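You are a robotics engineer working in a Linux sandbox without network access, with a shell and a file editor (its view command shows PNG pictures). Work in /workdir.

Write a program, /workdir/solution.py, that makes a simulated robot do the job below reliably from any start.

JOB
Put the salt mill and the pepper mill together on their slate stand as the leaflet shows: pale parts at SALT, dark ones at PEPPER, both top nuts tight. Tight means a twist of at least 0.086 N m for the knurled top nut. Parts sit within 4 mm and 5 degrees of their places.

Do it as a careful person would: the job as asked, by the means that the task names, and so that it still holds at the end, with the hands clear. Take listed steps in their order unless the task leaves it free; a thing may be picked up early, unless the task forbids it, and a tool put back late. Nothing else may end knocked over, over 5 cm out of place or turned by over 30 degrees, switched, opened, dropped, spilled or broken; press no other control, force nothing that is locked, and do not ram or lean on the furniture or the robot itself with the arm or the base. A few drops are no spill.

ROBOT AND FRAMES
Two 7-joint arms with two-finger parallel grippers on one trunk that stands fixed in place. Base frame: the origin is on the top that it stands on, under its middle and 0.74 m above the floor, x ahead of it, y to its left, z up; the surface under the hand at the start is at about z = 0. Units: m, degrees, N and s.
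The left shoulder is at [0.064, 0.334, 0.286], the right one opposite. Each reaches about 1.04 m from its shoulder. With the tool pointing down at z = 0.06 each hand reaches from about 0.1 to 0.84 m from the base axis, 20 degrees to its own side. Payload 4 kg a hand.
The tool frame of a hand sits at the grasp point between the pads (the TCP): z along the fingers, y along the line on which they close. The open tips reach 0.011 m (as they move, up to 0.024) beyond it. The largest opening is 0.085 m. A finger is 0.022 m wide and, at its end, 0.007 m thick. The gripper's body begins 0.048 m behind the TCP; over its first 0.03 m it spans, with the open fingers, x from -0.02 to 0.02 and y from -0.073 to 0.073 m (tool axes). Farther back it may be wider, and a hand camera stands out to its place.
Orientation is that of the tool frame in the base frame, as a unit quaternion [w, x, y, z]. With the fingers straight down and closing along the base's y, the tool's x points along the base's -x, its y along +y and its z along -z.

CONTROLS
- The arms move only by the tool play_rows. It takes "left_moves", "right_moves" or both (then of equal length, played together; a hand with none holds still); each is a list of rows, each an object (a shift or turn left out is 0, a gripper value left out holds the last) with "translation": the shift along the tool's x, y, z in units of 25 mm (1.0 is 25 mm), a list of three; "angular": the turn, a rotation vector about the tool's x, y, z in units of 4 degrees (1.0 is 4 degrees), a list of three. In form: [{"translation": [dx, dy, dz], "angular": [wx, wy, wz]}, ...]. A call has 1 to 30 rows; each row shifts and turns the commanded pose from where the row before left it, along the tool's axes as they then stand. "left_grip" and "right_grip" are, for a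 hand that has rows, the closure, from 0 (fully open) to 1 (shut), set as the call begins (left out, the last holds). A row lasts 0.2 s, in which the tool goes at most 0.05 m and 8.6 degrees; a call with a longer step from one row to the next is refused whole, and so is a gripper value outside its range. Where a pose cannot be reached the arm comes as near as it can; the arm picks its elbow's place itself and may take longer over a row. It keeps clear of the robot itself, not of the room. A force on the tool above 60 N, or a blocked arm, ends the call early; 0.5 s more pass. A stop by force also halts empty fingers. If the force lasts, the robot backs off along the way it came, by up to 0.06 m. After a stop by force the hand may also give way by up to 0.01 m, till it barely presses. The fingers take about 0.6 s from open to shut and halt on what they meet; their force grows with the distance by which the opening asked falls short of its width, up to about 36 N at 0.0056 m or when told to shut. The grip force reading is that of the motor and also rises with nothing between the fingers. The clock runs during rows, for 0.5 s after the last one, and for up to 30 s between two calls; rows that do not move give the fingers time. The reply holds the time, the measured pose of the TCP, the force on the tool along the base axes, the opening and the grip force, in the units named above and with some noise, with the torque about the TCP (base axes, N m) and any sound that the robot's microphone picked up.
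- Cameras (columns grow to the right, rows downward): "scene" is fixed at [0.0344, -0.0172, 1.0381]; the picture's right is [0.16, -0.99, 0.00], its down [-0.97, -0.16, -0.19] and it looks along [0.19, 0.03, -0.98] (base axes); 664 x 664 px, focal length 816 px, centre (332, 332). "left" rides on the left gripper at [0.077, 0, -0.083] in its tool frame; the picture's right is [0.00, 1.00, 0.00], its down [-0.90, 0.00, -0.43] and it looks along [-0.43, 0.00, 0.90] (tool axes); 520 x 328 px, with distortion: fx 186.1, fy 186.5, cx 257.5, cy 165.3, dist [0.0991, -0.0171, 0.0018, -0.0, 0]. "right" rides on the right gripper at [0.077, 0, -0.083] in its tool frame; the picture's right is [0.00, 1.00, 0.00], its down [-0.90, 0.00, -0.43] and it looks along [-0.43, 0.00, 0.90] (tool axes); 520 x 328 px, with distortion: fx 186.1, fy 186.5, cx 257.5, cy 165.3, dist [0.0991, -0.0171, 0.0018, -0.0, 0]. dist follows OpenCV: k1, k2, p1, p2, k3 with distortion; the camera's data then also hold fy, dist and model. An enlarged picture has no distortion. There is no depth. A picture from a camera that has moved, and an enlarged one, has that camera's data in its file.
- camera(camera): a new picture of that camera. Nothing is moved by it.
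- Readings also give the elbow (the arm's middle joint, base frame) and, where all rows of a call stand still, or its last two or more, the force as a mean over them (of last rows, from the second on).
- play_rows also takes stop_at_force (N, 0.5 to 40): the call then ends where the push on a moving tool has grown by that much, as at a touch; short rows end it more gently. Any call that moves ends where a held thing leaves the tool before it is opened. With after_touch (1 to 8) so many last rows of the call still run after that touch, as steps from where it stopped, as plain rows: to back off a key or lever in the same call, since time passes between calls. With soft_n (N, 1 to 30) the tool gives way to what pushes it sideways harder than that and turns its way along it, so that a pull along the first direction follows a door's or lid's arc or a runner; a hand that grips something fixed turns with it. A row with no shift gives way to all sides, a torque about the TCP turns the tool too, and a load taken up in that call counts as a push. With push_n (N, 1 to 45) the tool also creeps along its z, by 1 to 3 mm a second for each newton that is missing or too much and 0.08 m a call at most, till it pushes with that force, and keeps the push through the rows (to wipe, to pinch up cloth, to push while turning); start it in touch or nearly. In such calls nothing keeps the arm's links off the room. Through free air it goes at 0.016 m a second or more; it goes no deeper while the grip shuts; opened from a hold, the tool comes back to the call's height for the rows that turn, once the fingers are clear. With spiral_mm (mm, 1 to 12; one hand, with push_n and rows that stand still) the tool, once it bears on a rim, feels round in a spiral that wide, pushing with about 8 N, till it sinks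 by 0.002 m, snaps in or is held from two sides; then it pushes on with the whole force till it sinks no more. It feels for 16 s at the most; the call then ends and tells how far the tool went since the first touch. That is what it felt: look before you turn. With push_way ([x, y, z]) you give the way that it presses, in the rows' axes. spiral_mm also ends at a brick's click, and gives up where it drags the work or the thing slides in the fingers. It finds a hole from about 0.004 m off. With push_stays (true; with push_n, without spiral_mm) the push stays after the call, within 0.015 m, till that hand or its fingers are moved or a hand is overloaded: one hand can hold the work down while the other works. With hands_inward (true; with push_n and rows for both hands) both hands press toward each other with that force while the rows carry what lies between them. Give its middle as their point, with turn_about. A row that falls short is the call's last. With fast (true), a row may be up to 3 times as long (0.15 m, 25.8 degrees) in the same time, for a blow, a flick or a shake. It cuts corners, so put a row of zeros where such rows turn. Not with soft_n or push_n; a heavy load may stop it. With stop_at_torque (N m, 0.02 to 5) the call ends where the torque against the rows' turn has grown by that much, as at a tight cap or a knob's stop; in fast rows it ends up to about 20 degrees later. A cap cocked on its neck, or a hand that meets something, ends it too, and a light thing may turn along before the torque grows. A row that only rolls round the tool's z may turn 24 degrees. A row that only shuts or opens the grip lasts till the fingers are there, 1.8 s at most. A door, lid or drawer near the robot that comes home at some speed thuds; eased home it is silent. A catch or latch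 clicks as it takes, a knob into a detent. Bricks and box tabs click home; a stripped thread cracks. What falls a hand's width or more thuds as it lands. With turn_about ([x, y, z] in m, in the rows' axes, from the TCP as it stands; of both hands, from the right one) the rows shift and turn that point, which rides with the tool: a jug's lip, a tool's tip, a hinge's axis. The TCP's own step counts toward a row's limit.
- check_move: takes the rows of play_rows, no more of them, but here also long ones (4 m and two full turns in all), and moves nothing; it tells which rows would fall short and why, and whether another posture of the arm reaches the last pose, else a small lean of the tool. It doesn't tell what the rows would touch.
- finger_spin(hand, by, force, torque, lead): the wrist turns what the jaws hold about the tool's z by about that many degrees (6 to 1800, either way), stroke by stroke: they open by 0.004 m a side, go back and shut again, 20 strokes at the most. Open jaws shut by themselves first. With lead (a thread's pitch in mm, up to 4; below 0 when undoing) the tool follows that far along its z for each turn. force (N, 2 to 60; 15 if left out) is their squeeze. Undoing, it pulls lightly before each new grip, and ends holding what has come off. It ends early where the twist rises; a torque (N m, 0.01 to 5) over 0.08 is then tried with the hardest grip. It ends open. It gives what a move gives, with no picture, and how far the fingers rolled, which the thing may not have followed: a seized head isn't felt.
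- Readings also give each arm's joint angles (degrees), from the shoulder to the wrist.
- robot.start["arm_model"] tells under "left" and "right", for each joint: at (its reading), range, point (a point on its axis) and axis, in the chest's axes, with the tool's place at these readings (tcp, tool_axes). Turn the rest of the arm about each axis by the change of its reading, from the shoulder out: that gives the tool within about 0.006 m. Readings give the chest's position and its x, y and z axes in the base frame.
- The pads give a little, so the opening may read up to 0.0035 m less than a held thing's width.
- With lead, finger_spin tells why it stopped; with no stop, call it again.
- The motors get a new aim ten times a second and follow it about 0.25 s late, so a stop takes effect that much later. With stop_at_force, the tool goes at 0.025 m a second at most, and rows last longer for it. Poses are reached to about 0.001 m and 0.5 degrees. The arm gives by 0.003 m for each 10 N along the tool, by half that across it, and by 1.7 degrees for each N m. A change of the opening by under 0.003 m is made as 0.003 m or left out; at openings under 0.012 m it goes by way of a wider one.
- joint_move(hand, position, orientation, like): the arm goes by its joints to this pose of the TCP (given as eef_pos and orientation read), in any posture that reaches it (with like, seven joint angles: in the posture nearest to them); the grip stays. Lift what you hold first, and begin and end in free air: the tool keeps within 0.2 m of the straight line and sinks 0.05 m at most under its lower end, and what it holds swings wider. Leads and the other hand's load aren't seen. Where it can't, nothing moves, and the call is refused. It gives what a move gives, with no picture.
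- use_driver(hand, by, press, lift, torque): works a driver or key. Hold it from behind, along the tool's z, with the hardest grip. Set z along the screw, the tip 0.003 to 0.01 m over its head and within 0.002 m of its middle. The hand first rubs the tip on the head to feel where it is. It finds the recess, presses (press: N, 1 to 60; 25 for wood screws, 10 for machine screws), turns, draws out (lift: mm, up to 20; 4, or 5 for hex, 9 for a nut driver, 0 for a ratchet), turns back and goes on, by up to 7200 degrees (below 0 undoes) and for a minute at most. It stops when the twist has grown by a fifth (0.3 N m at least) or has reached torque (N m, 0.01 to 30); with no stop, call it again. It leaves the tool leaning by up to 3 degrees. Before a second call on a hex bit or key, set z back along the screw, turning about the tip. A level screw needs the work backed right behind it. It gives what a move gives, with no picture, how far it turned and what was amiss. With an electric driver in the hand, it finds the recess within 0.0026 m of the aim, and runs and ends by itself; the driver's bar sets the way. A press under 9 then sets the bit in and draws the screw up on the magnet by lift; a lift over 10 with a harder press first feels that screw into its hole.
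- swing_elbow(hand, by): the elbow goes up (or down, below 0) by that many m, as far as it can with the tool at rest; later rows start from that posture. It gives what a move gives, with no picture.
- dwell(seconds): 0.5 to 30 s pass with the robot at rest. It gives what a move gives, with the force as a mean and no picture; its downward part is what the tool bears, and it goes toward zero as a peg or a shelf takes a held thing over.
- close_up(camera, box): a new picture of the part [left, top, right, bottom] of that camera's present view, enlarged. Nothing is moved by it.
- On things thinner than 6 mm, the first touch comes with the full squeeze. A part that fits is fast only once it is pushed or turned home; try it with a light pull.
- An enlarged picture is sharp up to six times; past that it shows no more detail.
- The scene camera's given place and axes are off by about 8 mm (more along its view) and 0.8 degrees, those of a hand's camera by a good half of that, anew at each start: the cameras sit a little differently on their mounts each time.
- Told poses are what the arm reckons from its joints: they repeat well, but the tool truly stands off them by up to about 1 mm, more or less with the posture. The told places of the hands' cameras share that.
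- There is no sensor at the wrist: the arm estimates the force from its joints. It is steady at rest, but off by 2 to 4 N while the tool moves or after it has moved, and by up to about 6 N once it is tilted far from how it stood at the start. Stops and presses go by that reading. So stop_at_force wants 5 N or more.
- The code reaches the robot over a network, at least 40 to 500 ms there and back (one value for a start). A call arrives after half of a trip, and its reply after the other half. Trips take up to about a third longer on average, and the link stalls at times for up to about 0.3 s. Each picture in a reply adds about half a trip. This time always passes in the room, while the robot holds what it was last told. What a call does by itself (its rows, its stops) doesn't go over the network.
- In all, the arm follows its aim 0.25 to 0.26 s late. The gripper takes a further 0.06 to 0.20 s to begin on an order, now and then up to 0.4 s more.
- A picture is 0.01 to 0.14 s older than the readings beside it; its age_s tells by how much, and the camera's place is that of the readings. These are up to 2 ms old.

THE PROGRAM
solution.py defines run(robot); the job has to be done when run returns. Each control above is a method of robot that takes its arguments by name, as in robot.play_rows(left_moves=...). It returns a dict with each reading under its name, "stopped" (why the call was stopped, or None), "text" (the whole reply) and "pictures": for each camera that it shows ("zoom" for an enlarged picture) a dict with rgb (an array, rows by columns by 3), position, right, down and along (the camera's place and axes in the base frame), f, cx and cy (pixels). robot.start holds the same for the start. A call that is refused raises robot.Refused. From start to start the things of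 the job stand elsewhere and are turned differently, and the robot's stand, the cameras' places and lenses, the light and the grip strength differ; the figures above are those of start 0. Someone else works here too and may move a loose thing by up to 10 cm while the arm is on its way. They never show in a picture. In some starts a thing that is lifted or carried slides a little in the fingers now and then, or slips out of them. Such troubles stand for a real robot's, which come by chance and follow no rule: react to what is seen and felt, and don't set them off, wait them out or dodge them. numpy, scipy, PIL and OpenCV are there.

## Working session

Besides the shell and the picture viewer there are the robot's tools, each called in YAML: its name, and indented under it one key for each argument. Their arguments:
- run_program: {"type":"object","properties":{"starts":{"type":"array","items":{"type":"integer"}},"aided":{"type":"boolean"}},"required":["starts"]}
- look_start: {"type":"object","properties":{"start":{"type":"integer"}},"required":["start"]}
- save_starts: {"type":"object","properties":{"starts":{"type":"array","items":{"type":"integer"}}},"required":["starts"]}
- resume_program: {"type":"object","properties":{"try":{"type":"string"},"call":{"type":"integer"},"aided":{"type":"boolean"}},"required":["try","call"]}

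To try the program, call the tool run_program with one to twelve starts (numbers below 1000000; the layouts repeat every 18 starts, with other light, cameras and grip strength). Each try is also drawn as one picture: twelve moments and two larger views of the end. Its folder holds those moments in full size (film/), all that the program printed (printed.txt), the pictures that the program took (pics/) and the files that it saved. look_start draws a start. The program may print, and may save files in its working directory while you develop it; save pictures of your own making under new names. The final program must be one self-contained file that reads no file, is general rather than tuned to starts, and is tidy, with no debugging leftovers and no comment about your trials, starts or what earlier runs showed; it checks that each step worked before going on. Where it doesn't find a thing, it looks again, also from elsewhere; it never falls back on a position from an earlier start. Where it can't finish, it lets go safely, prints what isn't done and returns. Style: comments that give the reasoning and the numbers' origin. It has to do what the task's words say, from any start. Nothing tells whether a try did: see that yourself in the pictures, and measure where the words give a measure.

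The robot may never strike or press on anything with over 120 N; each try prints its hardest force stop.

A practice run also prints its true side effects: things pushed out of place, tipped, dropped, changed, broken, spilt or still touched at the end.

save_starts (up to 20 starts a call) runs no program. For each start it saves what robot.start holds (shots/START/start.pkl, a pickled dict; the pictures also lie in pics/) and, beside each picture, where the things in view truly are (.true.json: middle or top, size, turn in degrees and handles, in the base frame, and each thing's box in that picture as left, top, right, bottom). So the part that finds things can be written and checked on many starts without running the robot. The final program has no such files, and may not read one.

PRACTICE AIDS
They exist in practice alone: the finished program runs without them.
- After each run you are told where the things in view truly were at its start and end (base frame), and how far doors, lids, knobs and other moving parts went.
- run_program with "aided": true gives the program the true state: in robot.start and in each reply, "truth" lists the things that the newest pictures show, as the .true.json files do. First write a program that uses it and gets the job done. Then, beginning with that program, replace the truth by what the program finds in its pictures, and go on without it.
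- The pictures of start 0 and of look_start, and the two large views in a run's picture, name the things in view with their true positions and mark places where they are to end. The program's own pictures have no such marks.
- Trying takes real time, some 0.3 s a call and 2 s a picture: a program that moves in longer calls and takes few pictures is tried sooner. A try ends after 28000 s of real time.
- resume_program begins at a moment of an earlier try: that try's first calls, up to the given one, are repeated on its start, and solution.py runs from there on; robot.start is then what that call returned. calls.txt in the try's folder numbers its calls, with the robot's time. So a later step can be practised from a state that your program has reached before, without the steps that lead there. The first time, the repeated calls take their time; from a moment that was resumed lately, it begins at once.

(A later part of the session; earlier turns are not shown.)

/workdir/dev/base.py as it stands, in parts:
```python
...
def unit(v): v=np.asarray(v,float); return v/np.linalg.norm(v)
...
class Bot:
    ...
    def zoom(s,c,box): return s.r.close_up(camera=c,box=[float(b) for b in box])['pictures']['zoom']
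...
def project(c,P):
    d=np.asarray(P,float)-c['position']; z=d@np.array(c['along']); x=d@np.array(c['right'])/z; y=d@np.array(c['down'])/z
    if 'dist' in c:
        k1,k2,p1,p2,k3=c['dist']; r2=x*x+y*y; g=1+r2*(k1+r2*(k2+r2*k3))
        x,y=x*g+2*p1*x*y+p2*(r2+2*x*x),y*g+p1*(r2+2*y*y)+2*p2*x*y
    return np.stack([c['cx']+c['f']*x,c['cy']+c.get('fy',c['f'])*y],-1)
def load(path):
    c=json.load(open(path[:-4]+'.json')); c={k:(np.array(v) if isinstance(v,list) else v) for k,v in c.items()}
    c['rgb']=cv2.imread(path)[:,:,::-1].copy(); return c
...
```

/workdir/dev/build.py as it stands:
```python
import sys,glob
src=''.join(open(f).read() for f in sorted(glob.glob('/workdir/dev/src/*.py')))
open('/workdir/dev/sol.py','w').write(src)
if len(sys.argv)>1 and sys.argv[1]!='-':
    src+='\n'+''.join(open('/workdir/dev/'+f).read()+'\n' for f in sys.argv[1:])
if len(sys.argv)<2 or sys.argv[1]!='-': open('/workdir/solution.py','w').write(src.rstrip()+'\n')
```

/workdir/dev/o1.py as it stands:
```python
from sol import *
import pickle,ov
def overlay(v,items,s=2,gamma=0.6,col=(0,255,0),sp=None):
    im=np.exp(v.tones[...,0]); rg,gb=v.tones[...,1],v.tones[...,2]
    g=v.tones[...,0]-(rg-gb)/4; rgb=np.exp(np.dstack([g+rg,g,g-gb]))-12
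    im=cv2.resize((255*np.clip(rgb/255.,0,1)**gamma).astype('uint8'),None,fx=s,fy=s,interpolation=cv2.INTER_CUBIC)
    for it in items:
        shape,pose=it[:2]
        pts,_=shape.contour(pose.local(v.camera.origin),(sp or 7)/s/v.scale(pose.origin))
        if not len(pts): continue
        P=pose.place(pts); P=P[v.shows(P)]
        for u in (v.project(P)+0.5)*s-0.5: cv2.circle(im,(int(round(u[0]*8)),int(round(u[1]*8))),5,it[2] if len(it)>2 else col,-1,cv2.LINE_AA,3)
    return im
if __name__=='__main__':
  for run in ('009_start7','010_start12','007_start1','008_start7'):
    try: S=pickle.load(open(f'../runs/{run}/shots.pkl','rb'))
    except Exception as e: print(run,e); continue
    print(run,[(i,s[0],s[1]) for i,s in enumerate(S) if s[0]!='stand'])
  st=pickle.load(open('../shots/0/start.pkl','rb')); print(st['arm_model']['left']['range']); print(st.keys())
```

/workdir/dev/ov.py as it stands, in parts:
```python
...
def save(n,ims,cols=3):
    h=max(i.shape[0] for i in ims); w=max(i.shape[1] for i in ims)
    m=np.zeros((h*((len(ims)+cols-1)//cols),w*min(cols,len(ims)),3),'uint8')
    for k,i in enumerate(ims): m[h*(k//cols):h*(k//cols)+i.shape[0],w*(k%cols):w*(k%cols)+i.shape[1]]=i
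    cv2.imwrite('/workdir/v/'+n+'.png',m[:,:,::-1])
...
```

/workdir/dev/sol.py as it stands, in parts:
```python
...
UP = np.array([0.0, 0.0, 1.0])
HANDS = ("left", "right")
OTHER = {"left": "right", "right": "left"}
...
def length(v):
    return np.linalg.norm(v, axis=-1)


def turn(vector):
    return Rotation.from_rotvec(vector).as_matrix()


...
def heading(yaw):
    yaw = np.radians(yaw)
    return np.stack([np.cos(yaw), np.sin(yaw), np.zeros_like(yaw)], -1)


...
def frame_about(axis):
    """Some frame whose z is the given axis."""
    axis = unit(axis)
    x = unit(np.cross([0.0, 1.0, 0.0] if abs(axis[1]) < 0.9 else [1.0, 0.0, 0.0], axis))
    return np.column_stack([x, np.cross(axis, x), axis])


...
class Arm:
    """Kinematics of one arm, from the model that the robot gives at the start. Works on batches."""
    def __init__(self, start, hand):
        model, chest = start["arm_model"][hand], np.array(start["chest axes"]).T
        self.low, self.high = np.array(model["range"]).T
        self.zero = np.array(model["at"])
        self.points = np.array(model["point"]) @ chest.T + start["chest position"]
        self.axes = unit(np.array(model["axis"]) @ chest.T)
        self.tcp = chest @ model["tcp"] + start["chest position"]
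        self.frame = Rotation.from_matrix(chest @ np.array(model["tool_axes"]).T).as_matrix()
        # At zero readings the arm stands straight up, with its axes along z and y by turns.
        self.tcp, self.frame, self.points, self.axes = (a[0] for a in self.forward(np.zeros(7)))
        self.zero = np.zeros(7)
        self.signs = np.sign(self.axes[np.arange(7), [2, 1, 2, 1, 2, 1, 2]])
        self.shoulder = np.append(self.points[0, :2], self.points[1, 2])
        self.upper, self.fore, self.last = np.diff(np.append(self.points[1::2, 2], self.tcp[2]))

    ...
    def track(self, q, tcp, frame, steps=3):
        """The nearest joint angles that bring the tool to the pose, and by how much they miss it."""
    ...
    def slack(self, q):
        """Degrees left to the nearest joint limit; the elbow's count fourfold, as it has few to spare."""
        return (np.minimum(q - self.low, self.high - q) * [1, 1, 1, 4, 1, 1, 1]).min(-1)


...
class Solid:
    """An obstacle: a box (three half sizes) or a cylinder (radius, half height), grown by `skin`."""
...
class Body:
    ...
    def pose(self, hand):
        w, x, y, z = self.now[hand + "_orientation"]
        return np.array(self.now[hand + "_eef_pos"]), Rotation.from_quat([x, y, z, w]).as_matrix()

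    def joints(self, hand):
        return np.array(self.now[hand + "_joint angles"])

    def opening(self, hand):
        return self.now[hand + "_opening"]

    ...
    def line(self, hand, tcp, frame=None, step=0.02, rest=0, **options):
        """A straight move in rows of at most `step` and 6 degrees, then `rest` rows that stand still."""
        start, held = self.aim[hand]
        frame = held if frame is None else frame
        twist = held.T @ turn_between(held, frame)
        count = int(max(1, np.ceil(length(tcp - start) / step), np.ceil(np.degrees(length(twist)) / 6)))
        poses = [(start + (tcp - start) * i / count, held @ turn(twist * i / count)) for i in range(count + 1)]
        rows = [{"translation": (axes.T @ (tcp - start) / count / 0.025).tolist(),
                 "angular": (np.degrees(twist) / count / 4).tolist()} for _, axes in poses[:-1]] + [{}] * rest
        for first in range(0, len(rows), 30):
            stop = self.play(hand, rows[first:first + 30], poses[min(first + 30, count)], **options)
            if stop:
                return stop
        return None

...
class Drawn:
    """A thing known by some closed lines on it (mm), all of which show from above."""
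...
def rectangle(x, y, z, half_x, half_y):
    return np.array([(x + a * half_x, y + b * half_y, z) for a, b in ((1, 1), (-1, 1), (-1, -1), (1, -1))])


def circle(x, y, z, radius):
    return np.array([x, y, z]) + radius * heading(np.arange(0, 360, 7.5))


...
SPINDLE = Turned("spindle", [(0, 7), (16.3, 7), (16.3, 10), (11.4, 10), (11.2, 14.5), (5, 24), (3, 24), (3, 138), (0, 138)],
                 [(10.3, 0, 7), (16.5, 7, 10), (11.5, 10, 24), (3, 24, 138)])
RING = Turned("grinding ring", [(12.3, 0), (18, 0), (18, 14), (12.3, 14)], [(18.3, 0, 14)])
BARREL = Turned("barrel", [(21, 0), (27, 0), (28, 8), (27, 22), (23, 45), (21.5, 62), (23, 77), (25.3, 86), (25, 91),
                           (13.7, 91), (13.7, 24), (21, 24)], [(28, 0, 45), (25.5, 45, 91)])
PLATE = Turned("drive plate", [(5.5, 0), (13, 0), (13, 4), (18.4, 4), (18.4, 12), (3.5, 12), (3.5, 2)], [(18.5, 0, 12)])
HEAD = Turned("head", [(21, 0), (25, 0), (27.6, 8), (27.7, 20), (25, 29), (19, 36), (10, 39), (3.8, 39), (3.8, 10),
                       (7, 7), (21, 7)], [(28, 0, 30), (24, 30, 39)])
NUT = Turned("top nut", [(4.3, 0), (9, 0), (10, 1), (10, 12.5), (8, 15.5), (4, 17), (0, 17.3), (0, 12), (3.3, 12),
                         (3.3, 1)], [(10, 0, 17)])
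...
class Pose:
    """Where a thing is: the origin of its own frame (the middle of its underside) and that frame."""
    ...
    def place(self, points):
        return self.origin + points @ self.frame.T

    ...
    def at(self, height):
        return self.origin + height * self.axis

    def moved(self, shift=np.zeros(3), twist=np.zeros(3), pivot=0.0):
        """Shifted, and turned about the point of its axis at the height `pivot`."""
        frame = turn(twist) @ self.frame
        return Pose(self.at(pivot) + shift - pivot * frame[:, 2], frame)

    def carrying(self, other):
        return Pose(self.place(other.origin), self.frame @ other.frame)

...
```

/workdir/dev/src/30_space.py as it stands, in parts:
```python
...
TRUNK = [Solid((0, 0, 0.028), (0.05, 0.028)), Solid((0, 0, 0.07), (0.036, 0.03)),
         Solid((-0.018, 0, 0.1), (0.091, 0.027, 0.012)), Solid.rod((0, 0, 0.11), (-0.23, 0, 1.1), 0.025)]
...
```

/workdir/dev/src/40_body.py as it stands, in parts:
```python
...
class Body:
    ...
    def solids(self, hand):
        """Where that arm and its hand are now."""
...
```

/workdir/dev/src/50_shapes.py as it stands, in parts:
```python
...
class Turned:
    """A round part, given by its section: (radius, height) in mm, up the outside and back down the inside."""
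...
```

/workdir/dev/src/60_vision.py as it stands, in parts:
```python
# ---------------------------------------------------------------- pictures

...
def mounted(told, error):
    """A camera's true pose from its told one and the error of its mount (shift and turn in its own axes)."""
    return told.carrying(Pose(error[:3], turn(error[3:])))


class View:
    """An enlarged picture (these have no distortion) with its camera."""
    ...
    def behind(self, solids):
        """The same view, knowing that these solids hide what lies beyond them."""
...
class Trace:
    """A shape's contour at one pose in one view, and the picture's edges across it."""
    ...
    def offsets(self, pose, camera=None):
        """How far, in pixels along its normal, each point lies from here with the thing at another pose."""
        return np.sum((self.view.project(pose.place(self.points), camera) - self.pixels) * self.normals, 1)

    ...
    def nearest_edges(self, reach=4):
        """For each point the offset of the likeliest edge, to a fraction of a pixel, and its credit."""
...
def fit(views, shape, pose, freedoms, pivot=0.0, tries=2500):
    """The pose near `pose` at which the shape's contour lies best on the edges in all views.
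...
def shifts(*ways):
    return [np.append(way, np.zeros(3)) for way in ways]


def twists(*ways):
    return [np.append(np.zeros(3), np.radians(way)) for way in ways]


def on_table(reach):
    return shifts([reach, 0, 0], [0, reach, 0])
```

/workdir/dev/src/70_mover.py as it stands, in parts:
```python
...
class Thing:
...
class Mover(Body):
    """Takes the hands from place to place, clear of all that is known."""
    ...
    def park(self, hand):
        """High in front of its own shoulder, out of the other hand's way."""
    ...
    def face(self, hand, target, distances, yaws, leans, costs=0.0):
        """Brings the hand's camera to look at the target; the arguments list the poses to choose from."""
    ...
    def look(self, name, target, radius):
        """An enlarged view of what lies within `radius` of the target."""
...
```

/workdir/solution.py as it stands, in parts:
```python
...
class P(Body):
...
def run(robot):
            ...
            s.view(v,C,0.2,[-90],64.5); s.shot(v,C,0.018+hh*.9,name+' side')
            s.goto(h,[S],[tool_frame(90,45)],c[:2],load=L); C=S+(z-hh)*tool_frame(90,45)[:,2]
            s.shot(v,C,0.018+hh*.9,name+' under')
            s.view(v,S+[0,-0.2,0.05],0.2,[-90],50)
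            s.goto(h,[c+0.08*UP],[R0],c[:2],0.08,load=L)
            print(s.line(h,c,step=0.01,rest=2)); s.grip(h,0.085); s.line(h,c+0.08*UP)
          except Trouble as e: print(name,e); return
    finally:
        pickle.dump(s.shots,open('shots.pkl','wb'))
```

```bash
cd /workdir/dev; python3 - <<'E'
p='src/60_vision.py'; s=open(p).read().rstrip('\n')
s+='''


def calibrate(views, pose, error, doubt):
    """The error of one camera's mount and the stand's pose that best explain that camera's views of the stand.

    `doubt` is how far, in metres, the stand may lie from `pose`. Returns both and the number of views that agree.
    """
    spread = np.repeat([0.008, 0.015, doubt, min(doubt, 0.002), 4 * doubt], [3, 3, 2, 1, 1])
    x, used = np.append(error, np.zeros(4)), []

    def stand(x):
        return pose.moved(x[6:9], x[9] * UP)

    for reach in (0.02, 0.005, 0.002):
        used = []
        for view in views:
            view.camera = mounted(view.told, x[:6])
            seen, match, share = fit([view], STAND, stand(x), anywhere(reach) + twists(200 * reach * UP))
            if match > 0.5 and share > 0.4:
                trace = Trace(view, STAND, seen)
                used.append((trace, *trace.nearest_edges(3)))

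        def misses(x):
            return np.concatenate([x / spread] + [(trace.offsets(stand(x), mounted(trace.view.told, x[:6])) - offset) * credit
                                                  for trace, offset, credit in used])

        x = least_squares(misses, x, loss="soft_l1", x_scale=spread).x
    for view in views:
        view.camera = mounted(view.told, x[:6])
    return x[:6], stand(x), len(used)


'''
s=s.replace('''    return shifts([reach, 0, 0], [0, reach, 0])
''','''    return shifts([reach, 0, 0], [0, reach, 0])


def anywhere(reach):
    return shifts(*reach * np.eye(3))
''')
open(p,'w').write(s)
E
cat > aid.py <<'E'
import pickle,time
np.set_printoptions(precision=2,suppress=True,linewidth=200)
SH={'spindle':SPINDLE,'ring':RING,'barrel':BARREL,'plate':PLATE,'head':HEAD,'nut':NUT}
def from_truth(s,truth):
    T={(t['name'],tuple(t['centre'])):t for t in truth}; s.things=[]; s.bounds=[Solid((0.2,0.46+0.1,0.5),(1,0.1,1))]
    for t in T.values():
        c=np.array(t['centre']); n=t['name']; R=turn([0,0,np.radians(t['yaw']+90)])
        if n=='leaflet':
            R=R@turn([0,np.radians(20),0]); s.bounds.append(Solid(c+[-0.048,0,0]+R[:,0]*0.05,(0.05,1,0.142),R)); continue
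        if 'slate' in n: th=s.stand=Thing(STAND,Pose(c*[1,1,0],R))
        elif 'block' in n: th=s.block=Thing(BLOCK,Pose(c*[1,1,0],R))
        else:
            sh=SH[n.split()[-1]]; a=UP
            if t['tilt']>5: a=turn(np.radians(t['tilt'])*heading(np.array(t.get('az',20)+90.)))@UP
            th=Thing(sh,Pose(c-a*sh.height/2 if t['tilt']>5 else c*[1,1,0],frame_about(a)))
        th.name=n; s.things.append(th)
def keep(s):
    s.shots=[]; orig=s.robot.close_up
    class R:
        def __getattr__(_,k): return getattr(s.robot0,k)
        def close_up(_,**k):
            r=orig(**k); s.shots.append((getattr(s,'tag',''),k['camera'],r['pictures']['zoom'],s.now)); return r
    s.robot0=s.robot; s.robot=R()
def cal(s):
    s.stands={}; s.tag='stand'
    for h in HANDS:
        s.park(OTHER[h]); s.park(h); views=[]; st=s.stand.pose.place([0,0,0.03])
        for yaw,lean,d in [(180,0,.25),(135,-10,.2),(90,0,.3),(45,-25,.22),(0,-25,.25),(-45,0,.22),(-90,-10,.2),(-135,10,.3)]:
            try: s.face(h,st,d,yaw,lean)
            except Trouble as e: print(h,yaw,e); continue
            views.append(s.look(h,st,0.07))
        t=time.time(); s.errors[h],s.stands[h],n=calibrate(views,s.stand.pose,np.zeros(6),0.02)
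        print(h,n,s.errors[h][:3]*1e3,np.degrees(s.errors[h][3:]),(s.stands[h].origin-s.stand.pose.origin)*1e3,round(time.time()-t,1),s.now['clock'])
E
cat > t3.py <<'E'
def run(robot):
    s=Mover(robot); from_truth(s,robot.start['truth']); keep(s)
    try:
        cal(s)
        for th in s.things:
            if th is s.stand or 'pepper' in th.name: continue
            c=th.pose.at(getattr(th.shape,'height',0.02)/2); h='left' if c[1]>0 else 'right'
            s.park(OTHER[h]); s.tag=(th.name,tuple(th.pose.origin)); r=max(getattr(th.shape,'radius',0.06)*1.2,getattr(th.shape,'height',0)*.6)
            for lean,d in [(-30,.16),(0,.18),(20,.2),(40,.2)]:
                try: s.face(h,c,d+r,np.arange(0,360,20.),lean)
                except Trouble as e: print(th.name,lean,e); continue
                s.look(h,c,r)
    finally: pickle.dump((s.shots,s.errors,s.stands),open('shots.pkl','wb'))
E
python3 build.py aid.py t3.py
cat > fake.py <<'E'
"kinematic stand-in for planning tests"
from sol import *
import pickle,json,glob
class Fake:
    class Refused(Exception): pass
    def __init__(s,n):
        s.start=pickle.load(open(f'/workdir/shots/{n}/start.pkl','rb'))
        s.start['truth']=[t for f in glob.glob(f'/workdir/shots/{n}/pics/*.true.json') for t in json.load(open(f))['things']]
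        s.now={k:v for k,v in s.start.items() if k not in('pictures','arm_model')}; s.A={h:Arm(s.start,h) for h in HANDS}; s.calls=0; s.aim={}
        for h in HANDS:
            w,x,y,z=s.now[h+'_orientation']; s.aim[h]=Pose(s.now[h+'_eef_pos'],Rotation.from_quat([x,y,z,w]).as_matrix())
    def put(s,h,q,P):
        q,m=s.A[h].track(q,P.origin,P.frame,5); q=q[0]
        if m[0]>0.002 or s.A[h].slack(q)<0: print('FAKE miss',m,q.round())
        x,y,z,w=Rotation.from_matrix(P.frame).as_quat(); s.aim[h]=P
        s.now={**s.now,h+'_joint angles':list(q),h+'_eef_pos':list(P.origin),h+'_orientation':[w,x,y,z]}
    def joint_move(s,hand,position,orientation,like):
        w,x,y,z=orientation; s.calls+=1; d=np.abs(np.array(like)-s.now[hand+'_joint angles']).max()
        s.put(hand,np.array(like),Pose(position,Rotation.from_quat([x,y,z,w]).as_matrix())); s.now['clock']+=max(2,d/20); return s.now
    def play_rows(s,**k):
        s.calls+=1
        for h in HANDS:
            for r in k.get(h+'_moves',[]):
                t,a=np.array(r.get('translation',[0,0,0]))*.025,np.array(r.get('angular',[0,0,0]))*4
                assert length(t)<=0.05 and (length(a)<=8.6 or length(a[:2])<1e-6 and abs(a[2])<=24),(t,a)
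                s.put(h,np.array(s.now[h+'_joint angles']),s.aim[h].carrying(Pose(t,turn(np.radians(a))))); s.now['clock']+=.2
            if h+'_grip' in k: s.now={**s.now,h+'_opening':0.085*(1-k[h+'_grip'])}
        return s.now
    def close_up(s,camera,box):
        c=dict(s.start['pictures'][camera]); c['rgb']=c['rgb'][:40,:60]; return {'pictures':{'zoom':c}}
E
python3 - <<'E'
import sys; sys.path.insert(0,'/workdir/dev')
from fake import *
import time
g={}; exec(open('/workdir/solution.py').read().replace("calibrate(views,s.stand.pose,np.zeros(6),0.02)","np.zeros(6),s.stand.pose,0").replace("open('shots.pkl'","open('/tmp/shots.pkl'"),g)
r=Fake(9); t=time.time(); g['run'](r); print(r.calls,r.now['clock'],time.time()-t)
E
```

```text
left 0 [0. 0. 0.] [0. 0. 0.] [0. 0. 0.] 0.0 42.00534822054048
right 45 no way there
right 0 [0. 0. 0.] [0. 0. 0.] [0. 0. 0.] 0.0 70.20783505990211
drive plate 0 no way thereTraceback (most recent call last):
  File "<stdin>", line 5, in <module>
  File "<string>", line 935, in run
_pickle.PicklingError: Can't pickle <class 'Pose'>: attribute lookup Pose on builtins failed
```

run_program:
  starts: [9,3]
  aided: true

```text
start 9: the program crashed; ended at 342 s after 169 calls; force stops 0; side effects: none; picture: runs/011_start9/film.png
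truly, at the start (base frame, m): mill spindle middle [0.467, -0.094, 0.069], turned 99.0 degrees; salt grinding ring middle [0.111, -0.098, 0.007], turned -134.0 degrees; salt mill barrel middle [0.351, 0.075, 0.046], turned 176.0 degrees; drive plate middle [0.157, 0.09, 0.006], turned 129.0 degrees; salt mill head middle [0.275, -0.246, 0.02], turned -37.0 degrees; mill spindle middle [0.363, -0.152, 0.069], turned 95.0 degrees; pepper grinding ring middle [0.275, 0.222, 0.007], turned 178.0 degrees; pepper mill barrel middle [0.422, -0.262, 0.046], turned -172.0 degrees; drive plate middle [0.084, -0.186, 0.006], turned 170.0 degrees; pepper mill head middle [0.354, 0.283, 0.02], turned 155.0 degrees; knurled top nut middle [0.392, 0.154, 0.009], turned -179.0 degrees; knurled top nut middle [0.421, -0.152, 0.009], turned 115.0 degrees; spindle block middle [0.373, -0.04, 0.009], turned -90.0 degrees; leaflet middle [0.603, -0.018, 0.133], turned -89.0 degrees; slate mill stand middle [0.248, -0.04, 0.018], turned -90.0 degrees
truly, at the end (base frame, m): mill spindle middle [0.467, -0.094, 0.069], turned 99.0 degrees; salt grinding ring middle [0.111, -0.098, 0.007], turned -134.0 degrees; salt mill barrel middle [0.351, 0.075, 0.046], turned 176.0 degrees; drive plate middle [0.157, 0.09, 0.006], turned 129.0 degrees; salt mill head middle [0.275, -0.246, 0.02], turned -37.0 degrees; mill spindle middle [0.363, -0.152, 0.069], turned 95.0 degrees; pepper grinding ring middle [0.275, 0.222, 0.007], turned 178.0 degrees; pepper mill barrel middle [0.422, -0.262, 0.046], turned -172.0 degrees; drive plate middle [0.084, -0.186, 0.006], turned 170.0 degrees; pepper mill head middle [0.354, 0.283, 0.02], turned 155.0 degrees; knurled top nut middle [0.392, 0.154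, 0.009], turned -179.0 degrees; knurled top nut middle [0.421, -0.152, 0.009], turned 115.0 degrees; slate mill stand middle [0.248, -0.04, 0.018], turned -90.0 degrees; spindle block middle [0.373, -0.04, 0.009], turned -90.0 degrees; leaflet middle [0.603, -0.018, 0.133], turned -89.0 degrees
left 8 [-3.8  -1.28 -8.26] [ 0.36 -0.17  0.2 ] [ 0.63 -2.1  -0.1 ] 1.1 59.8
right 45 no way there
right 7 [-3.56 -0.19 -1.34] [-0.17 -0.04  0.25] [ 0.07 -0.55 -1.27] 0.9 102.7
drive plate 0 no way there
Traceback (most recent call last):
  File "solution.py", line 935, in run
    finally: pickle.dump((s.shots,s.errors,s.stands),open('shots.pkl','wb'))
             ~~~~~~~~~~~^^^^^^^^^^^^^^^^^^^^^^^^^^^^^^^^^^^^^^^^^^^^^^^^^^^^
_pickle.PicklingError: Can't pickle <class '<run_path>.Pose'>: import of module '<run_path>' failed

start 3: the program crashed; ended at 328 s after 186 calls; force stops 0; side effects: none; picture: runs/011_start3/film.png
truly, at the start (base frame, m): mill spindle middle [0.451, -0.121, 0.069], turned 25.0 degrees; salt grinding ring middle [0.116, 0.0, 0.007], turned -150.0 degrees; salt mill barrel middle [0.403, 0.269, 0.046], turned -106.0 degrees; drive plate middle [0.267, 0.189, 0.006], turned -168.0 degrees; salt mill head middle [0.305, -0.242, 0.02], turned 89.0 degrees; mill spindle middle [0.103, -0.174, 0.069], turned 76.0 degrees; pepper grinding ring middle [0.172, 0.201, 0.007], turned -26.0 degrees; pepper mill barrel middle [0.337, -0.163, 0.046], turned -81.0 degrees; drive plate middle [0.247, -0.166, 0.006], turned 60.0 degrees; pepper mill head middle [0.196, 0.322, 0.02], turned -163.0 degrees; knurled top nut middle [0.415, 0.17, 0.009], turned 105.0 degrees; knurled top nut middle [0.362, -0.091, 0.009], turned 74.0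 degrees; spindle block middle [0.373, 0.01, 0.009], turned -90.0 degrees; leaflet middle [0.597, 0.069, 0.133], turned -87.0 degrees; slate mill stand middle [0.248, 0.01, 0.018], turned -90.0 degrees
truly, at the end (base frame, m): mill spindle middle [0.451, -0.121, 0.069], turned 25.0 degrees; salt grinding ring middle [0.116, 0.0, 0.007], turned -150.0 degrees; salt mill barrel middle [0.403, 0.269, 0.046], turned -106.0 degrees; drive plate middle [0.267, 0.189, 0.006], turned -168.0 degrees; salt mill head middle [0.305, -0.242, 0.02], turned 89.0 degrees; mill spindle middle [0.103, -0.174, 0.069], turned 76.0 degrees; pepper grinding ring middle [0.172, 0.201, 0.007], turned -26.0 degrees; pepper mill barrel middle [0.337, -0.163, 0.046], turned -81.0 degrees; drive plate middle [0.247, -0.166, 0.006], turned 60.0 degrees; pepper mill head middle [0.196, 0.322, 0.02], turned -163.0 degrees; knurled top nut middle [0.415, 0.17, 0.009], turned 105.0 degrees; knurled top nut middle [0.362, -0.091, 0.009], turned 74.0 degrees; slate mill stand middle [0.248, 0.01, 0.018], turned -90.0 degrees; spindle block middle [0.373, 0.01, 0.009], turned -90.0 degrees; leaflet middle [0.597, 0.069, 0.133], turned -87.0 degrees; star face plate middle [0.348, -0.447, 0.01], turned -54.0 degrees
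left 8 [0.99 3.69 1.78] [-0.46  0.06  0.26] [ 1.81 -0.56  0.57] 0.9 57.7
right 8 [ 6.6  -1.93 -0.4 ] [-0.19  0.72 -0.6 ] [ 0.11 -0.01 -1.97] 1.1 96.4
Traceback (most recent call last):
  File "solution.py", line 935, in run
    finally: pickle.dump((s.shots,s.errors,s.stands),open('shots.pkl','wb'))
             ~~~~~~~~~~~^^^^^^^^^^^^^^^^^^^^^^^^^^^^^^^^^^^^^^^^^^^^^^^^^^^^
_pickle.PicklingError: Can't pickle <class '<run_path>.Pose'>: import of module '<run_path>' failed
```

```bash
cd /workdir/dev; ls ../runs/011_start9/pics | sed -n '8,14p'; cat ../runs/011_start9/pics/$(ls ../runs/011_start9/pics | grep zoom.json | head -1); echo; sed -n 1,12p ../runs/011_start9/calls.txt | cut -c1-200; grep -n "def load" -A8 base.py
```

```text
011_zoom.png
015_zoom.json
015_zoom.png
017_zoom.json
017_zoom.png
021_zoom.json
021_zoom.png
{"position": [0.1722, -0.0396, 0.2677], "right": [0.001, 1.0, -0.0043], "down": [0.9004, 0.0009, 0.435], "along": [0.435, -0.0043, -0.9004], "f": 580.0, "cx": 259.2, "cy": 243.9, "age_s": 0.112}
1 2.4 s joint_move
2 4.4 s joint_move
3 6.8 s joint_move
4 9.9 s joint_move
5 13.1 s joint_move
6 16.1 s joint_move
7 19.2 s joint_move
8 19.6 s close_up
9 22.3 s joint_move
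10 24.6 s joint_move
11 25.1 s close_up
12 28.2 s joint_move
70:def load(path):
71-    c=json.load(open(path[:-4]+'.json')); c={k:(np.array(v) if isinstance(v,list) else v) for k,v in c.items()}
72-    c['rgb']=cv2.imread(path)[:,:,::-1].copy(); return c
73-CAM=np.array([0.077,0,-0.083])
74-def viewpose(target,dist,yaw,tilt):
75-    R=tool(yaw,tilt); a=R@unit([-0.43,0,0.9])
76-    return np.array(target)-a*dist-R@CAM,R
```

```bash
cd /workdir/dev; python3 build.py -; cat > b1.py <<'E'
from o1 import *
from base import load
import glob,json,sys
exec(open('aid.py').read())
ERR={9:{'left':[-3.8,-1.28,-8.26,.36,-.17,.2],'right':[-3.56,-.19,-1.34,-.17,-.04,.25]},3:{'left':[.99,3.69,1.78,-.46,.06,.26],'right':[6.6,-1.93,-.4,-.19,.72,-.6]}}
DZ={9:{'left':-.1,'right':-1.27},3:{'left':.57,'right':-1.97}}
def data():
    D=[]
    for n,ns in((9,15),(3,16)):
        class S: pass
        s=S(); from_truth(s,[t for f in glob.glob(f'../shots/{n}/pics/*.true.json') for t in json.load(open(f))['things']])
        G={}
        for f in sorted(glob.glob(f'../runs/011_start{n}/pics/*zoom.png'))[ns:]:
            c=load(f); v=View(c)
            th=min(s.things,key=lambda t:length(v.project(t.pose.at(getattr(t.shape,'height',.02)/2))-v.size/2))
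            h='left' if th.pose.origin[1]>0 else 'right'; e=np.array(ERR[n][h]); e=np.r_[e[:3]/1e3,np.radians(e[3:])]
            G.setdefault(th,[]).append(View(c,e).behind(TRUNK+[x for t in s.things if t is not th and isinstance(t.shape,Turned) for x in t.solids()]))
            th.dz=DZ[n][h]
        D+=list(G.items())
    return D
def adjust(shape,items,reach=6,tie=()):
    for it in range(4):
        rows=[];rhs=[];W=[]; ns=len(shape.section)
        for k,(th,vs) in enumerate(items):
            for v in vs:
                tr=Trace(v,shape,th.pose,0.001)
                if len(tr.points)<8: continue
                off,cr=tr.nearest_edges(reach if it<2 else 3)
                J=np.zeros((len(off),2*ns+3*len(items)))
                for a in range(3): J[:,2*ns+3*k+a]=tr.offsets(th.pose.moved(np.eye(3)[a]*1e-4))*10
                pts=tr.points; rh=np.c_[length(pts[:,:2]),pts[:,2]]; A=shape.section; B=np.roll(A,-1,0)
                t=np.clip(((rh[:,None]-A)*(B-A)).sum(2)/((B-A)**2).sum(1),0,1); i=length(A+t[...,None]*(B-A)-rh[:,None]).argmin(1); t=t[np.arange(len(i)),i]
                for a,dv in enumerate((unit(pts*[1,1,0]),UP)):
                    tr.points=pts+1e-4*dv; g=tr.offsets(th.pose)*10
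                    J[np.arange(len(i)),2*i+a]+=g*(1-t); J[np.arange(len(i)),2*((i+1)%ns)+a]+=g*t
                rows.append(J);rhs.append(off);W.append(cr)
        J=np.vstack(rows);b=np.concatenate(rhs);cr=np.concatenate(W); x=np.zeros(J.shape[1])
        pr=np.r_[np.where(shape.section.ravel()==0,1e7,60.),np.tile([1,1,50.],len(items))]
        T=np.zeros((len(x),len(x)))
        for i in range(ns):
            for a in range(2):
                j=(i+1)%ns
                if abs(shape.section[i,a]-shape.section[j,a])<1e-6: e=np.zeros(len(x)); e[2*i+a]=1; e[2*j+a]=-1; T+=1e7*np.outer(e,e)
        for _ in range(8):
            w=cr/(1+((b-J@x)/1.0)**2); x=np.linalg.solve(J.T@(w[:,None]*J)+np.diag(pr)+T,J.T@(w*b))
        shape=Turned(shape.name,shape.section*1e3+np.round(x[:2*ns].reshape(-1,2),3),shape.bulk*1e3)
        for k,(th,vs) in enumerate(items): th.pose=th.pose.moved(x[2*ns+3*k:2*ns+3*k+3]/1e3)
    return shape
if __name__=='__main__':
    D=data(); 
    for name in sys.argv[1:]:
        shape=SH[name]; items=[(t,vs) for t,vs in D if t.shape is shape]
        for th,vs in items:
            th.p0=th.pose; th.pose,m,_=fit(vs,shape,th.pose,on_table(0.003)+shifts([0,0,.002])); print(name,len(vs),round(m,2),(th.pose.origin-th.p0.origin)*1e3,th.dz)
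        shape=adjust(shape,items); print([tuple(float(a) for a in r) for r in (shape.section*1e3).round(1)])
        for th,vs in items: print('   ',(th.pose.origin-th.p0.origin)*1e3,[round(fit([v],shape,th.pose,on_table(0.002))[1],2) for v in vs])
        pickle.dump([overlay(v,[(shape,th.pose)],s=2,sp=12)[20:-20,280:-280] for v in items[-1][1]],open(f'/tmp/ov_{name}.pkl','wb'))
    ov.save('m',[i for n in sys.argv[1:] for i in pickle.load(open(f'/tmp/ov_{n}.pkl','rb'))],4)
E
python3 b1.py ring plate barrel
```

```text
ring 4 0.84 [-0.33 -0.2  -0.5 ] -1.27
ring 4 0.81 [-1.1  -0.07 -0.54] -1.97
[(12.4, 0.0), (18.5, 0.0), (18.5, 13.2), (12.4, 13.2)]
    [-0.35 -0.27 -0.04] [np.float64(0.99), np.float64(0.98), np.float64(0.95), np.float64(0.92)]
    [-1.12 -0.12 -0.05] [np.float64(0.99), np.float64(0.98), np.float64(0.95), np.float64(0.94)]
plate 4 0.79 [-0.17 -0.47  1.43] -0.1
plate 3 0.94 [-0.33  0.4  -0.34] -1.27
plate 4 0.69 [ 0.02 -0.6   0.21] 0.57
plate 4 0.93 [-0.04  0.09 -1.12] -1.97
[(5.5, 0.0), (13.0, 0.0), (13.0, 4.0), (18.4, 4.0), (18.5, 11.8), (3.5, 11.8), (3.5, 2.6)]
    [-0.16 -0.47  1.6 ] [np.float64(0.95), np.float64(0.96), np.float64(0.94), np.float64(0.94)]
    [-0.38  0.37 -0.31] [np.float64(0.95), np.float64(0.95), np.float64(0.95)]
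    [ 0.   -0.6   0.35] [np.float64(0.94), np.float64(0.94), np.float64(0.86), np.float64(0.84)]
    [-0.03  0.09 -1.  ] [np.float64(0.91), np.float64(0.96), np.float64(0.94), np.float64(0.93)]
barrel 4 0.62 [-0.78 -1.11  1.25] -0.1
barrel 4 0.57 [ 1.46 -0.32  1.94] 0.57
[(20.3, 0.0), (27.5, 0.0), (28.6, 7.8), (27.9, 21.6), (22.8, 44.7), (22.9, 62.0), (24.7, 76.7), (26.3, 86.0), (25.9, 90.8), (13.9, 90.8), (13.9, 24.3), (20.3, 24.3)]
    [-0.92 -1.16  1.17] [np.float64(0.77), np.float64(0.74), np.float64(0.84), np.float64(0.77)]
    [ 1.56 -0.57  2.  ] [np.float64(0.73), np.float64(0.78), np.float64(0.76), np.float64(0.82)]
```

View /workdir/v/m.png

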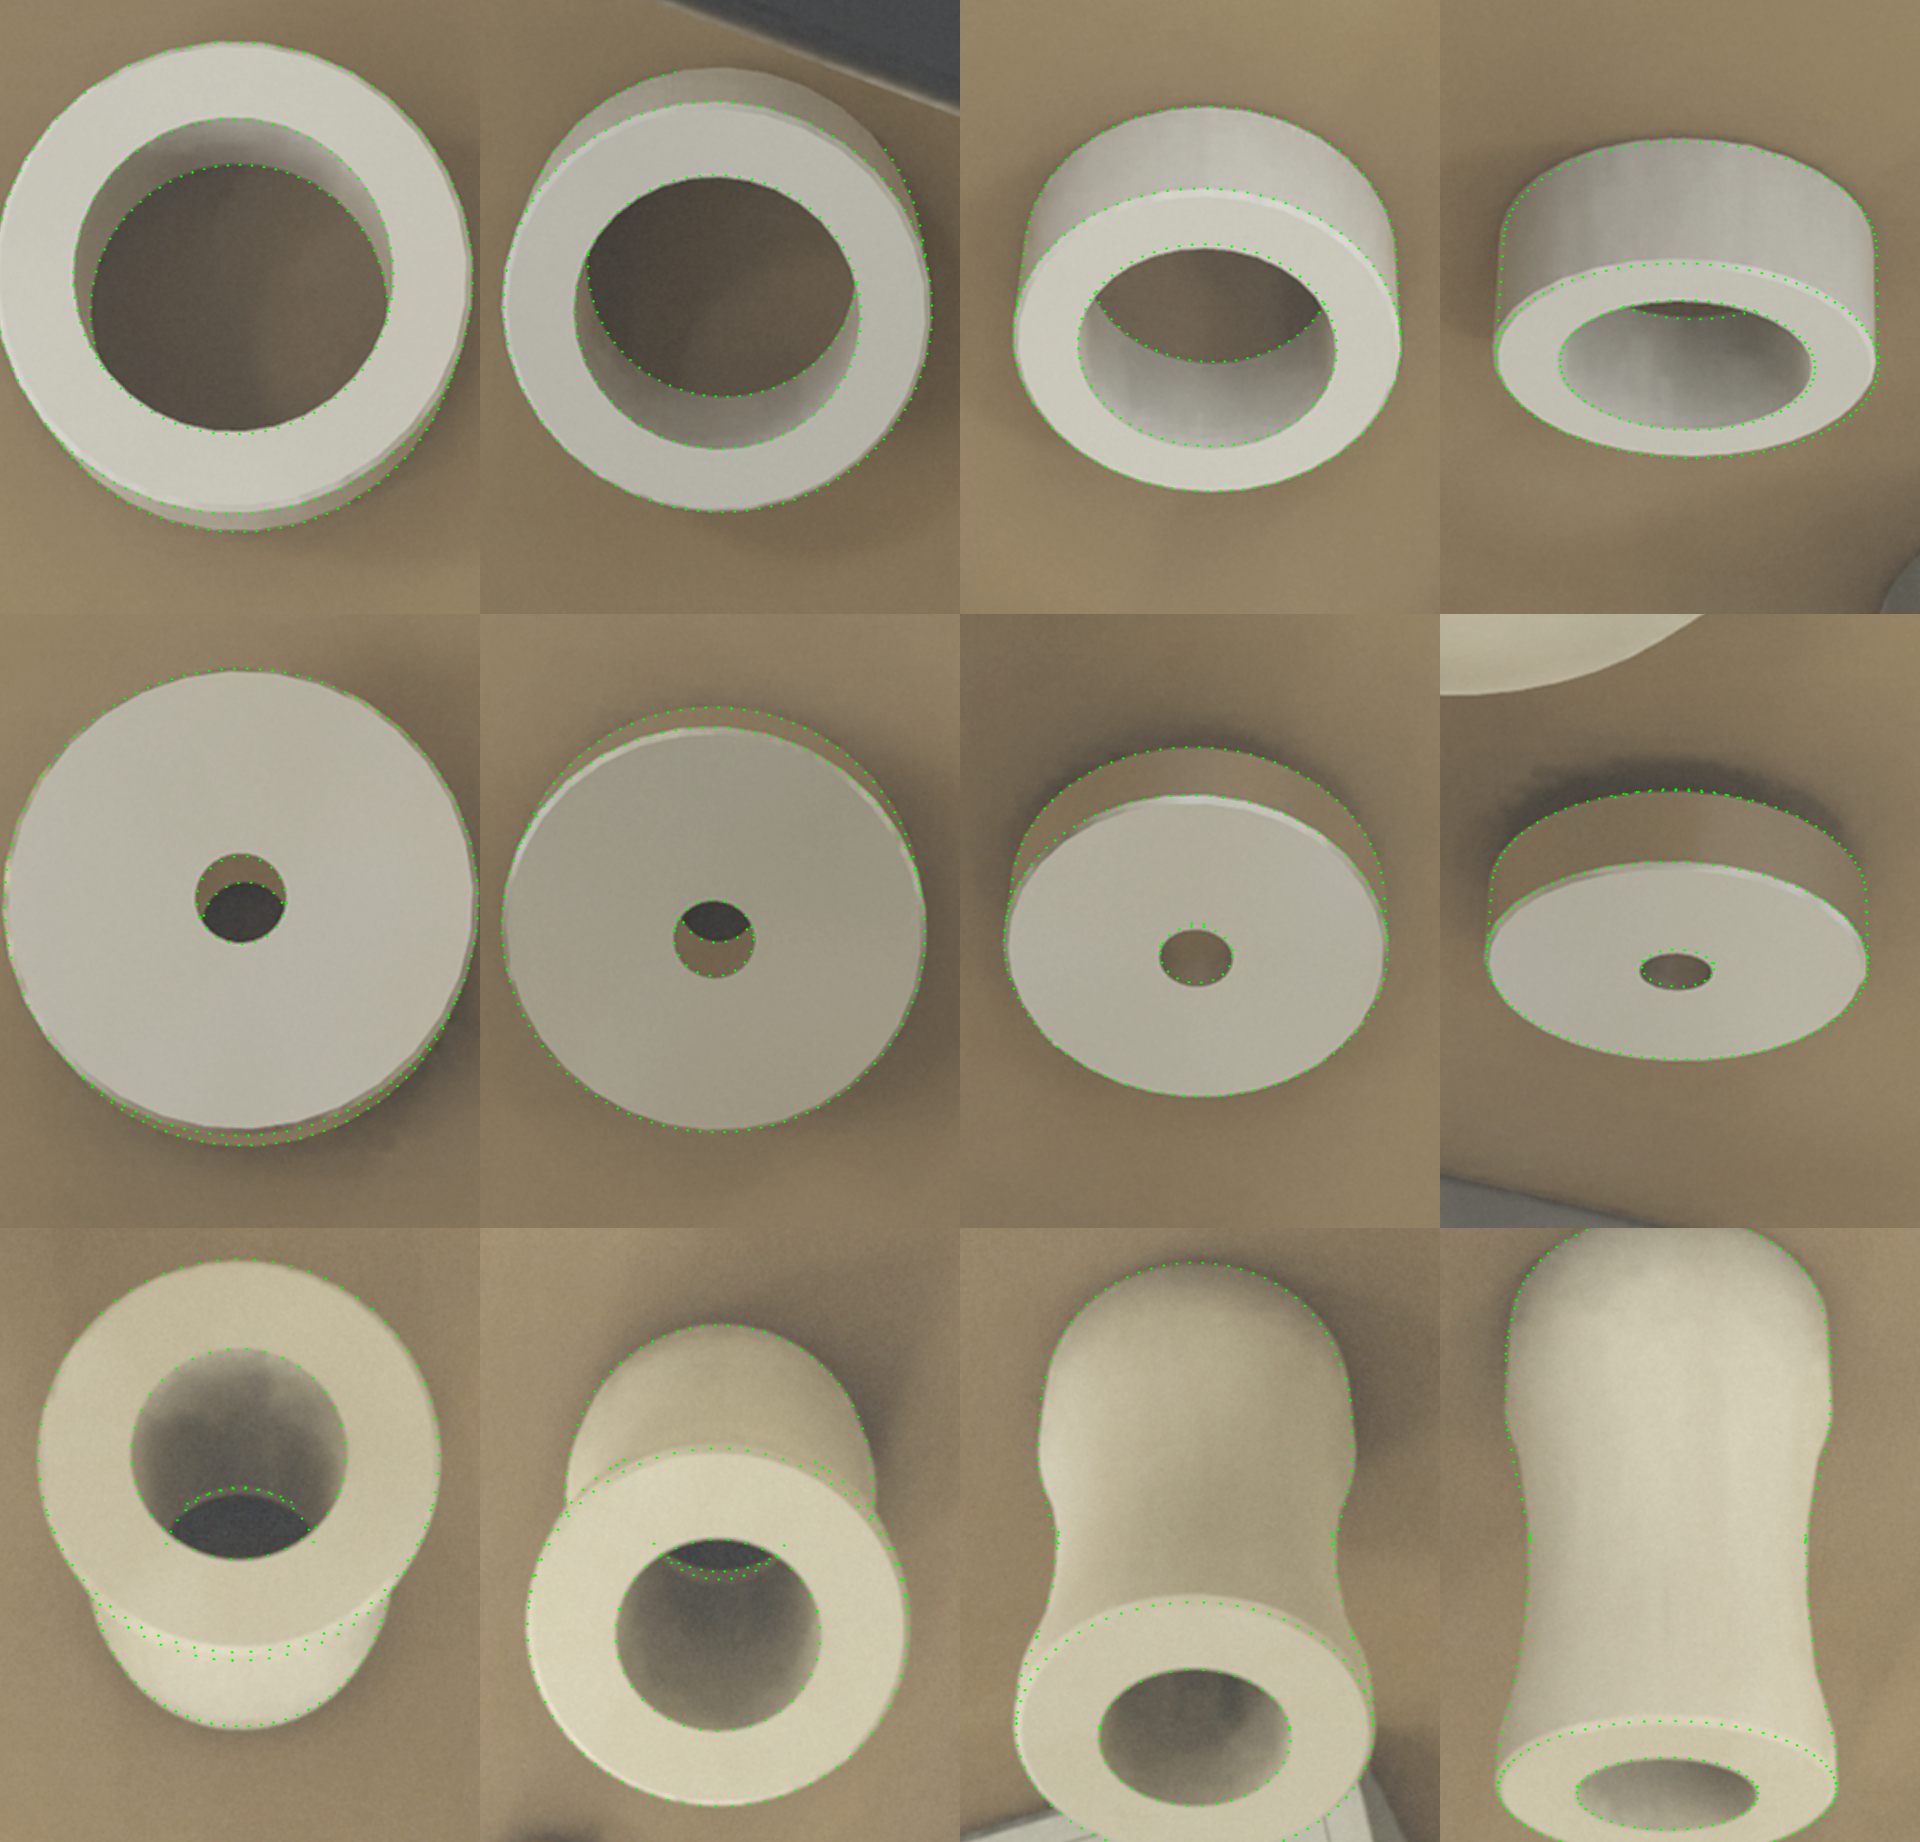

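```bash
cd /workdir/dev; cat > c2.py <<'E'
from b1 import *
import sol
def stand(d):
    sx,sy,r,a,lx,ly,hx,hy,lz=d
    return Drawn('stand',(50,100,27),[l for s in(1,-1) for l in(circle(sx,s*sy,36,r),rectangle(sx,s*sy,36,a,a),rectangle(lx,s*ly,lz,hx,hy))])
sets=[]
for run,st in (('009_start7',(0.248,-0.04)),('010_start12',(0.248,-0.09)),('007_start1',(0.248,0.01))):
    S=[s for s in pickle.load(open(f'../runs/{run}/shots.pkl','rb')) if s[0]=='stand']
    for h in HANDS: sets.append(([View(s[2]) for s in S if s[1]==h],st))
for n,ns,st in((9,15,(.248,-.04)),(3,16,(.248,.01))):
    F=sorted(glob.glob(f'../runs/011_start{n}/pics/*zoom.png'))[:ns]
    sets+=[([View(load(f)) for f in F[:8]],st),([View(load(f)) for f in F[8:]],st)]
d=np.array([7.5,55,17.7,7.6,-35.5,55,11.3,30.2,27])
for it in range(2):
    sol.STAND=stand(d); data=[]; X=[]
    for k,(vs,st) in enumerate(sets):
        e,P,n=sol.calibrate(vs,Pose([*st,0]),np.zeros(6),0.02); X.append(np.r_[e,P.origin,np.arctan2(P.frame[1,0],P.frame[0,0])])
        for v in vs:
            p,m,sh=fit([v],sol.STAND,P,anywhere(.002)+twists(.4*UP)); tr=Trace(v,sol.STAND,p); off,cr=tr.nearest_edges(3)
            L=sol.STAND.lines; A,B=L[:,0],L[:,1]; t=np.clip(((tr.points[:,None]-A)*(B-A)).sum(2)/((B-A)**2).sum(1),0,1); i=length(A+t[...,None]*(B-A)-tr.points[:,None]).argmin(1)
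            data.append((k,v,tr,off,cr,i,t[np.arange(len(i)),i]))
    def res(x):
        L=stand(x[-9:]).lines; out=[]
        for k,v,tr,off,cr,li,t in data:
            y=x[10*k:10*k+10]; tr.points=L[li,0]+t[:,None]*(L[li,1]-L[li,0])
            out.append((tr.offsets(Pose(y[6:9],turn(y[9]*UP)),mounted(v.told,y[:6]))-off)*cr)
        return np.r_[np.concatenate(out),(x[-9]-7.5)*100]
    x=least_squares(res,np.r_[np.concatenate(X),d],loss='soft_l1',x_scale=np.r_[[1e-3]*10*len(sets),[1]*9],max_nfev=12).x; d=x[-9:]; print(d)
for k,(vs,st) in enumerate(sets): print((x[10*k+6:10*k+9]-[*st,0])*1e3,np.degrees(x[10*k+9]).round(2),x[10*k:10*k+3]*1e3,np.degrees(x[10*k+3:10*k+6]))
sol.STAND=stand(d); vs,st=sets[-1]; e,P,n=sol.calibrate(vs,Pose([*st,0]),np.zeros(6),0.02)
ov.save('m',[overlay(v,[(sol.STAND,P)],s=2,sp=9) for v in vs[:4]],2)
E
time python3 c2.py
```

```text
[  7.5   55.12  17.64   7.6  -35.32  55.14  11.29  30.11  27.27]
[  7.5   55.13  17.64   7.6  -35.32  55.14  11.29  30.12  27.27]
[ 0.08 -0.37 -0.64] 1.3 [ 1.19 -3.54 -2.08] [ 0.24  0.84 -1.13]
[ 0.03  0.52 -1.78] -0.15 [ 4.42 -5.92 -6.85] [0.19 0.24 0.33]
[-0.45 -0.16 -0.98] 0.69 [ 3.97 -2.86 -1.34] [ 0.    0.05 -1.09]
[ 0.38 -0.38 -1.11] -0.57 [-1.32 -5.18  6.67] [-0.26 -0.34  0.71]
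[ 0.61 -0.35 -0.68] 0.42 [-3.01 -1.04 -4.5 ] [ 0.02 -0.09 -0.3 ]
[ 0.08  0.34 -1.72] 0.51 [ 3.59  3.18 -2.57] [ 0.41  0.3  -0.56]
[ 0.52 -2.1  -0.21] -0.64 [-3.73 -1.31 -8.33] [ 0.36 -0.2   0.36]
[-0.04 -0.54 -1.4 ] -0.86 [-3.45 -0.26 -1.41] [-0.18 -0.11  0.57]
[ 1.71 -0.55  0.46] -0.58 [1.03 3.64 1.69] [-0.47  0.03  0.39]
[ 0.01 -0.   -2.09] 0.03 [ 6.71 -1.92 -0.47] [-0.2   0.66 -0.37]
real	0m36.115s
user	1m1.118s
sys	0m1.105s
```

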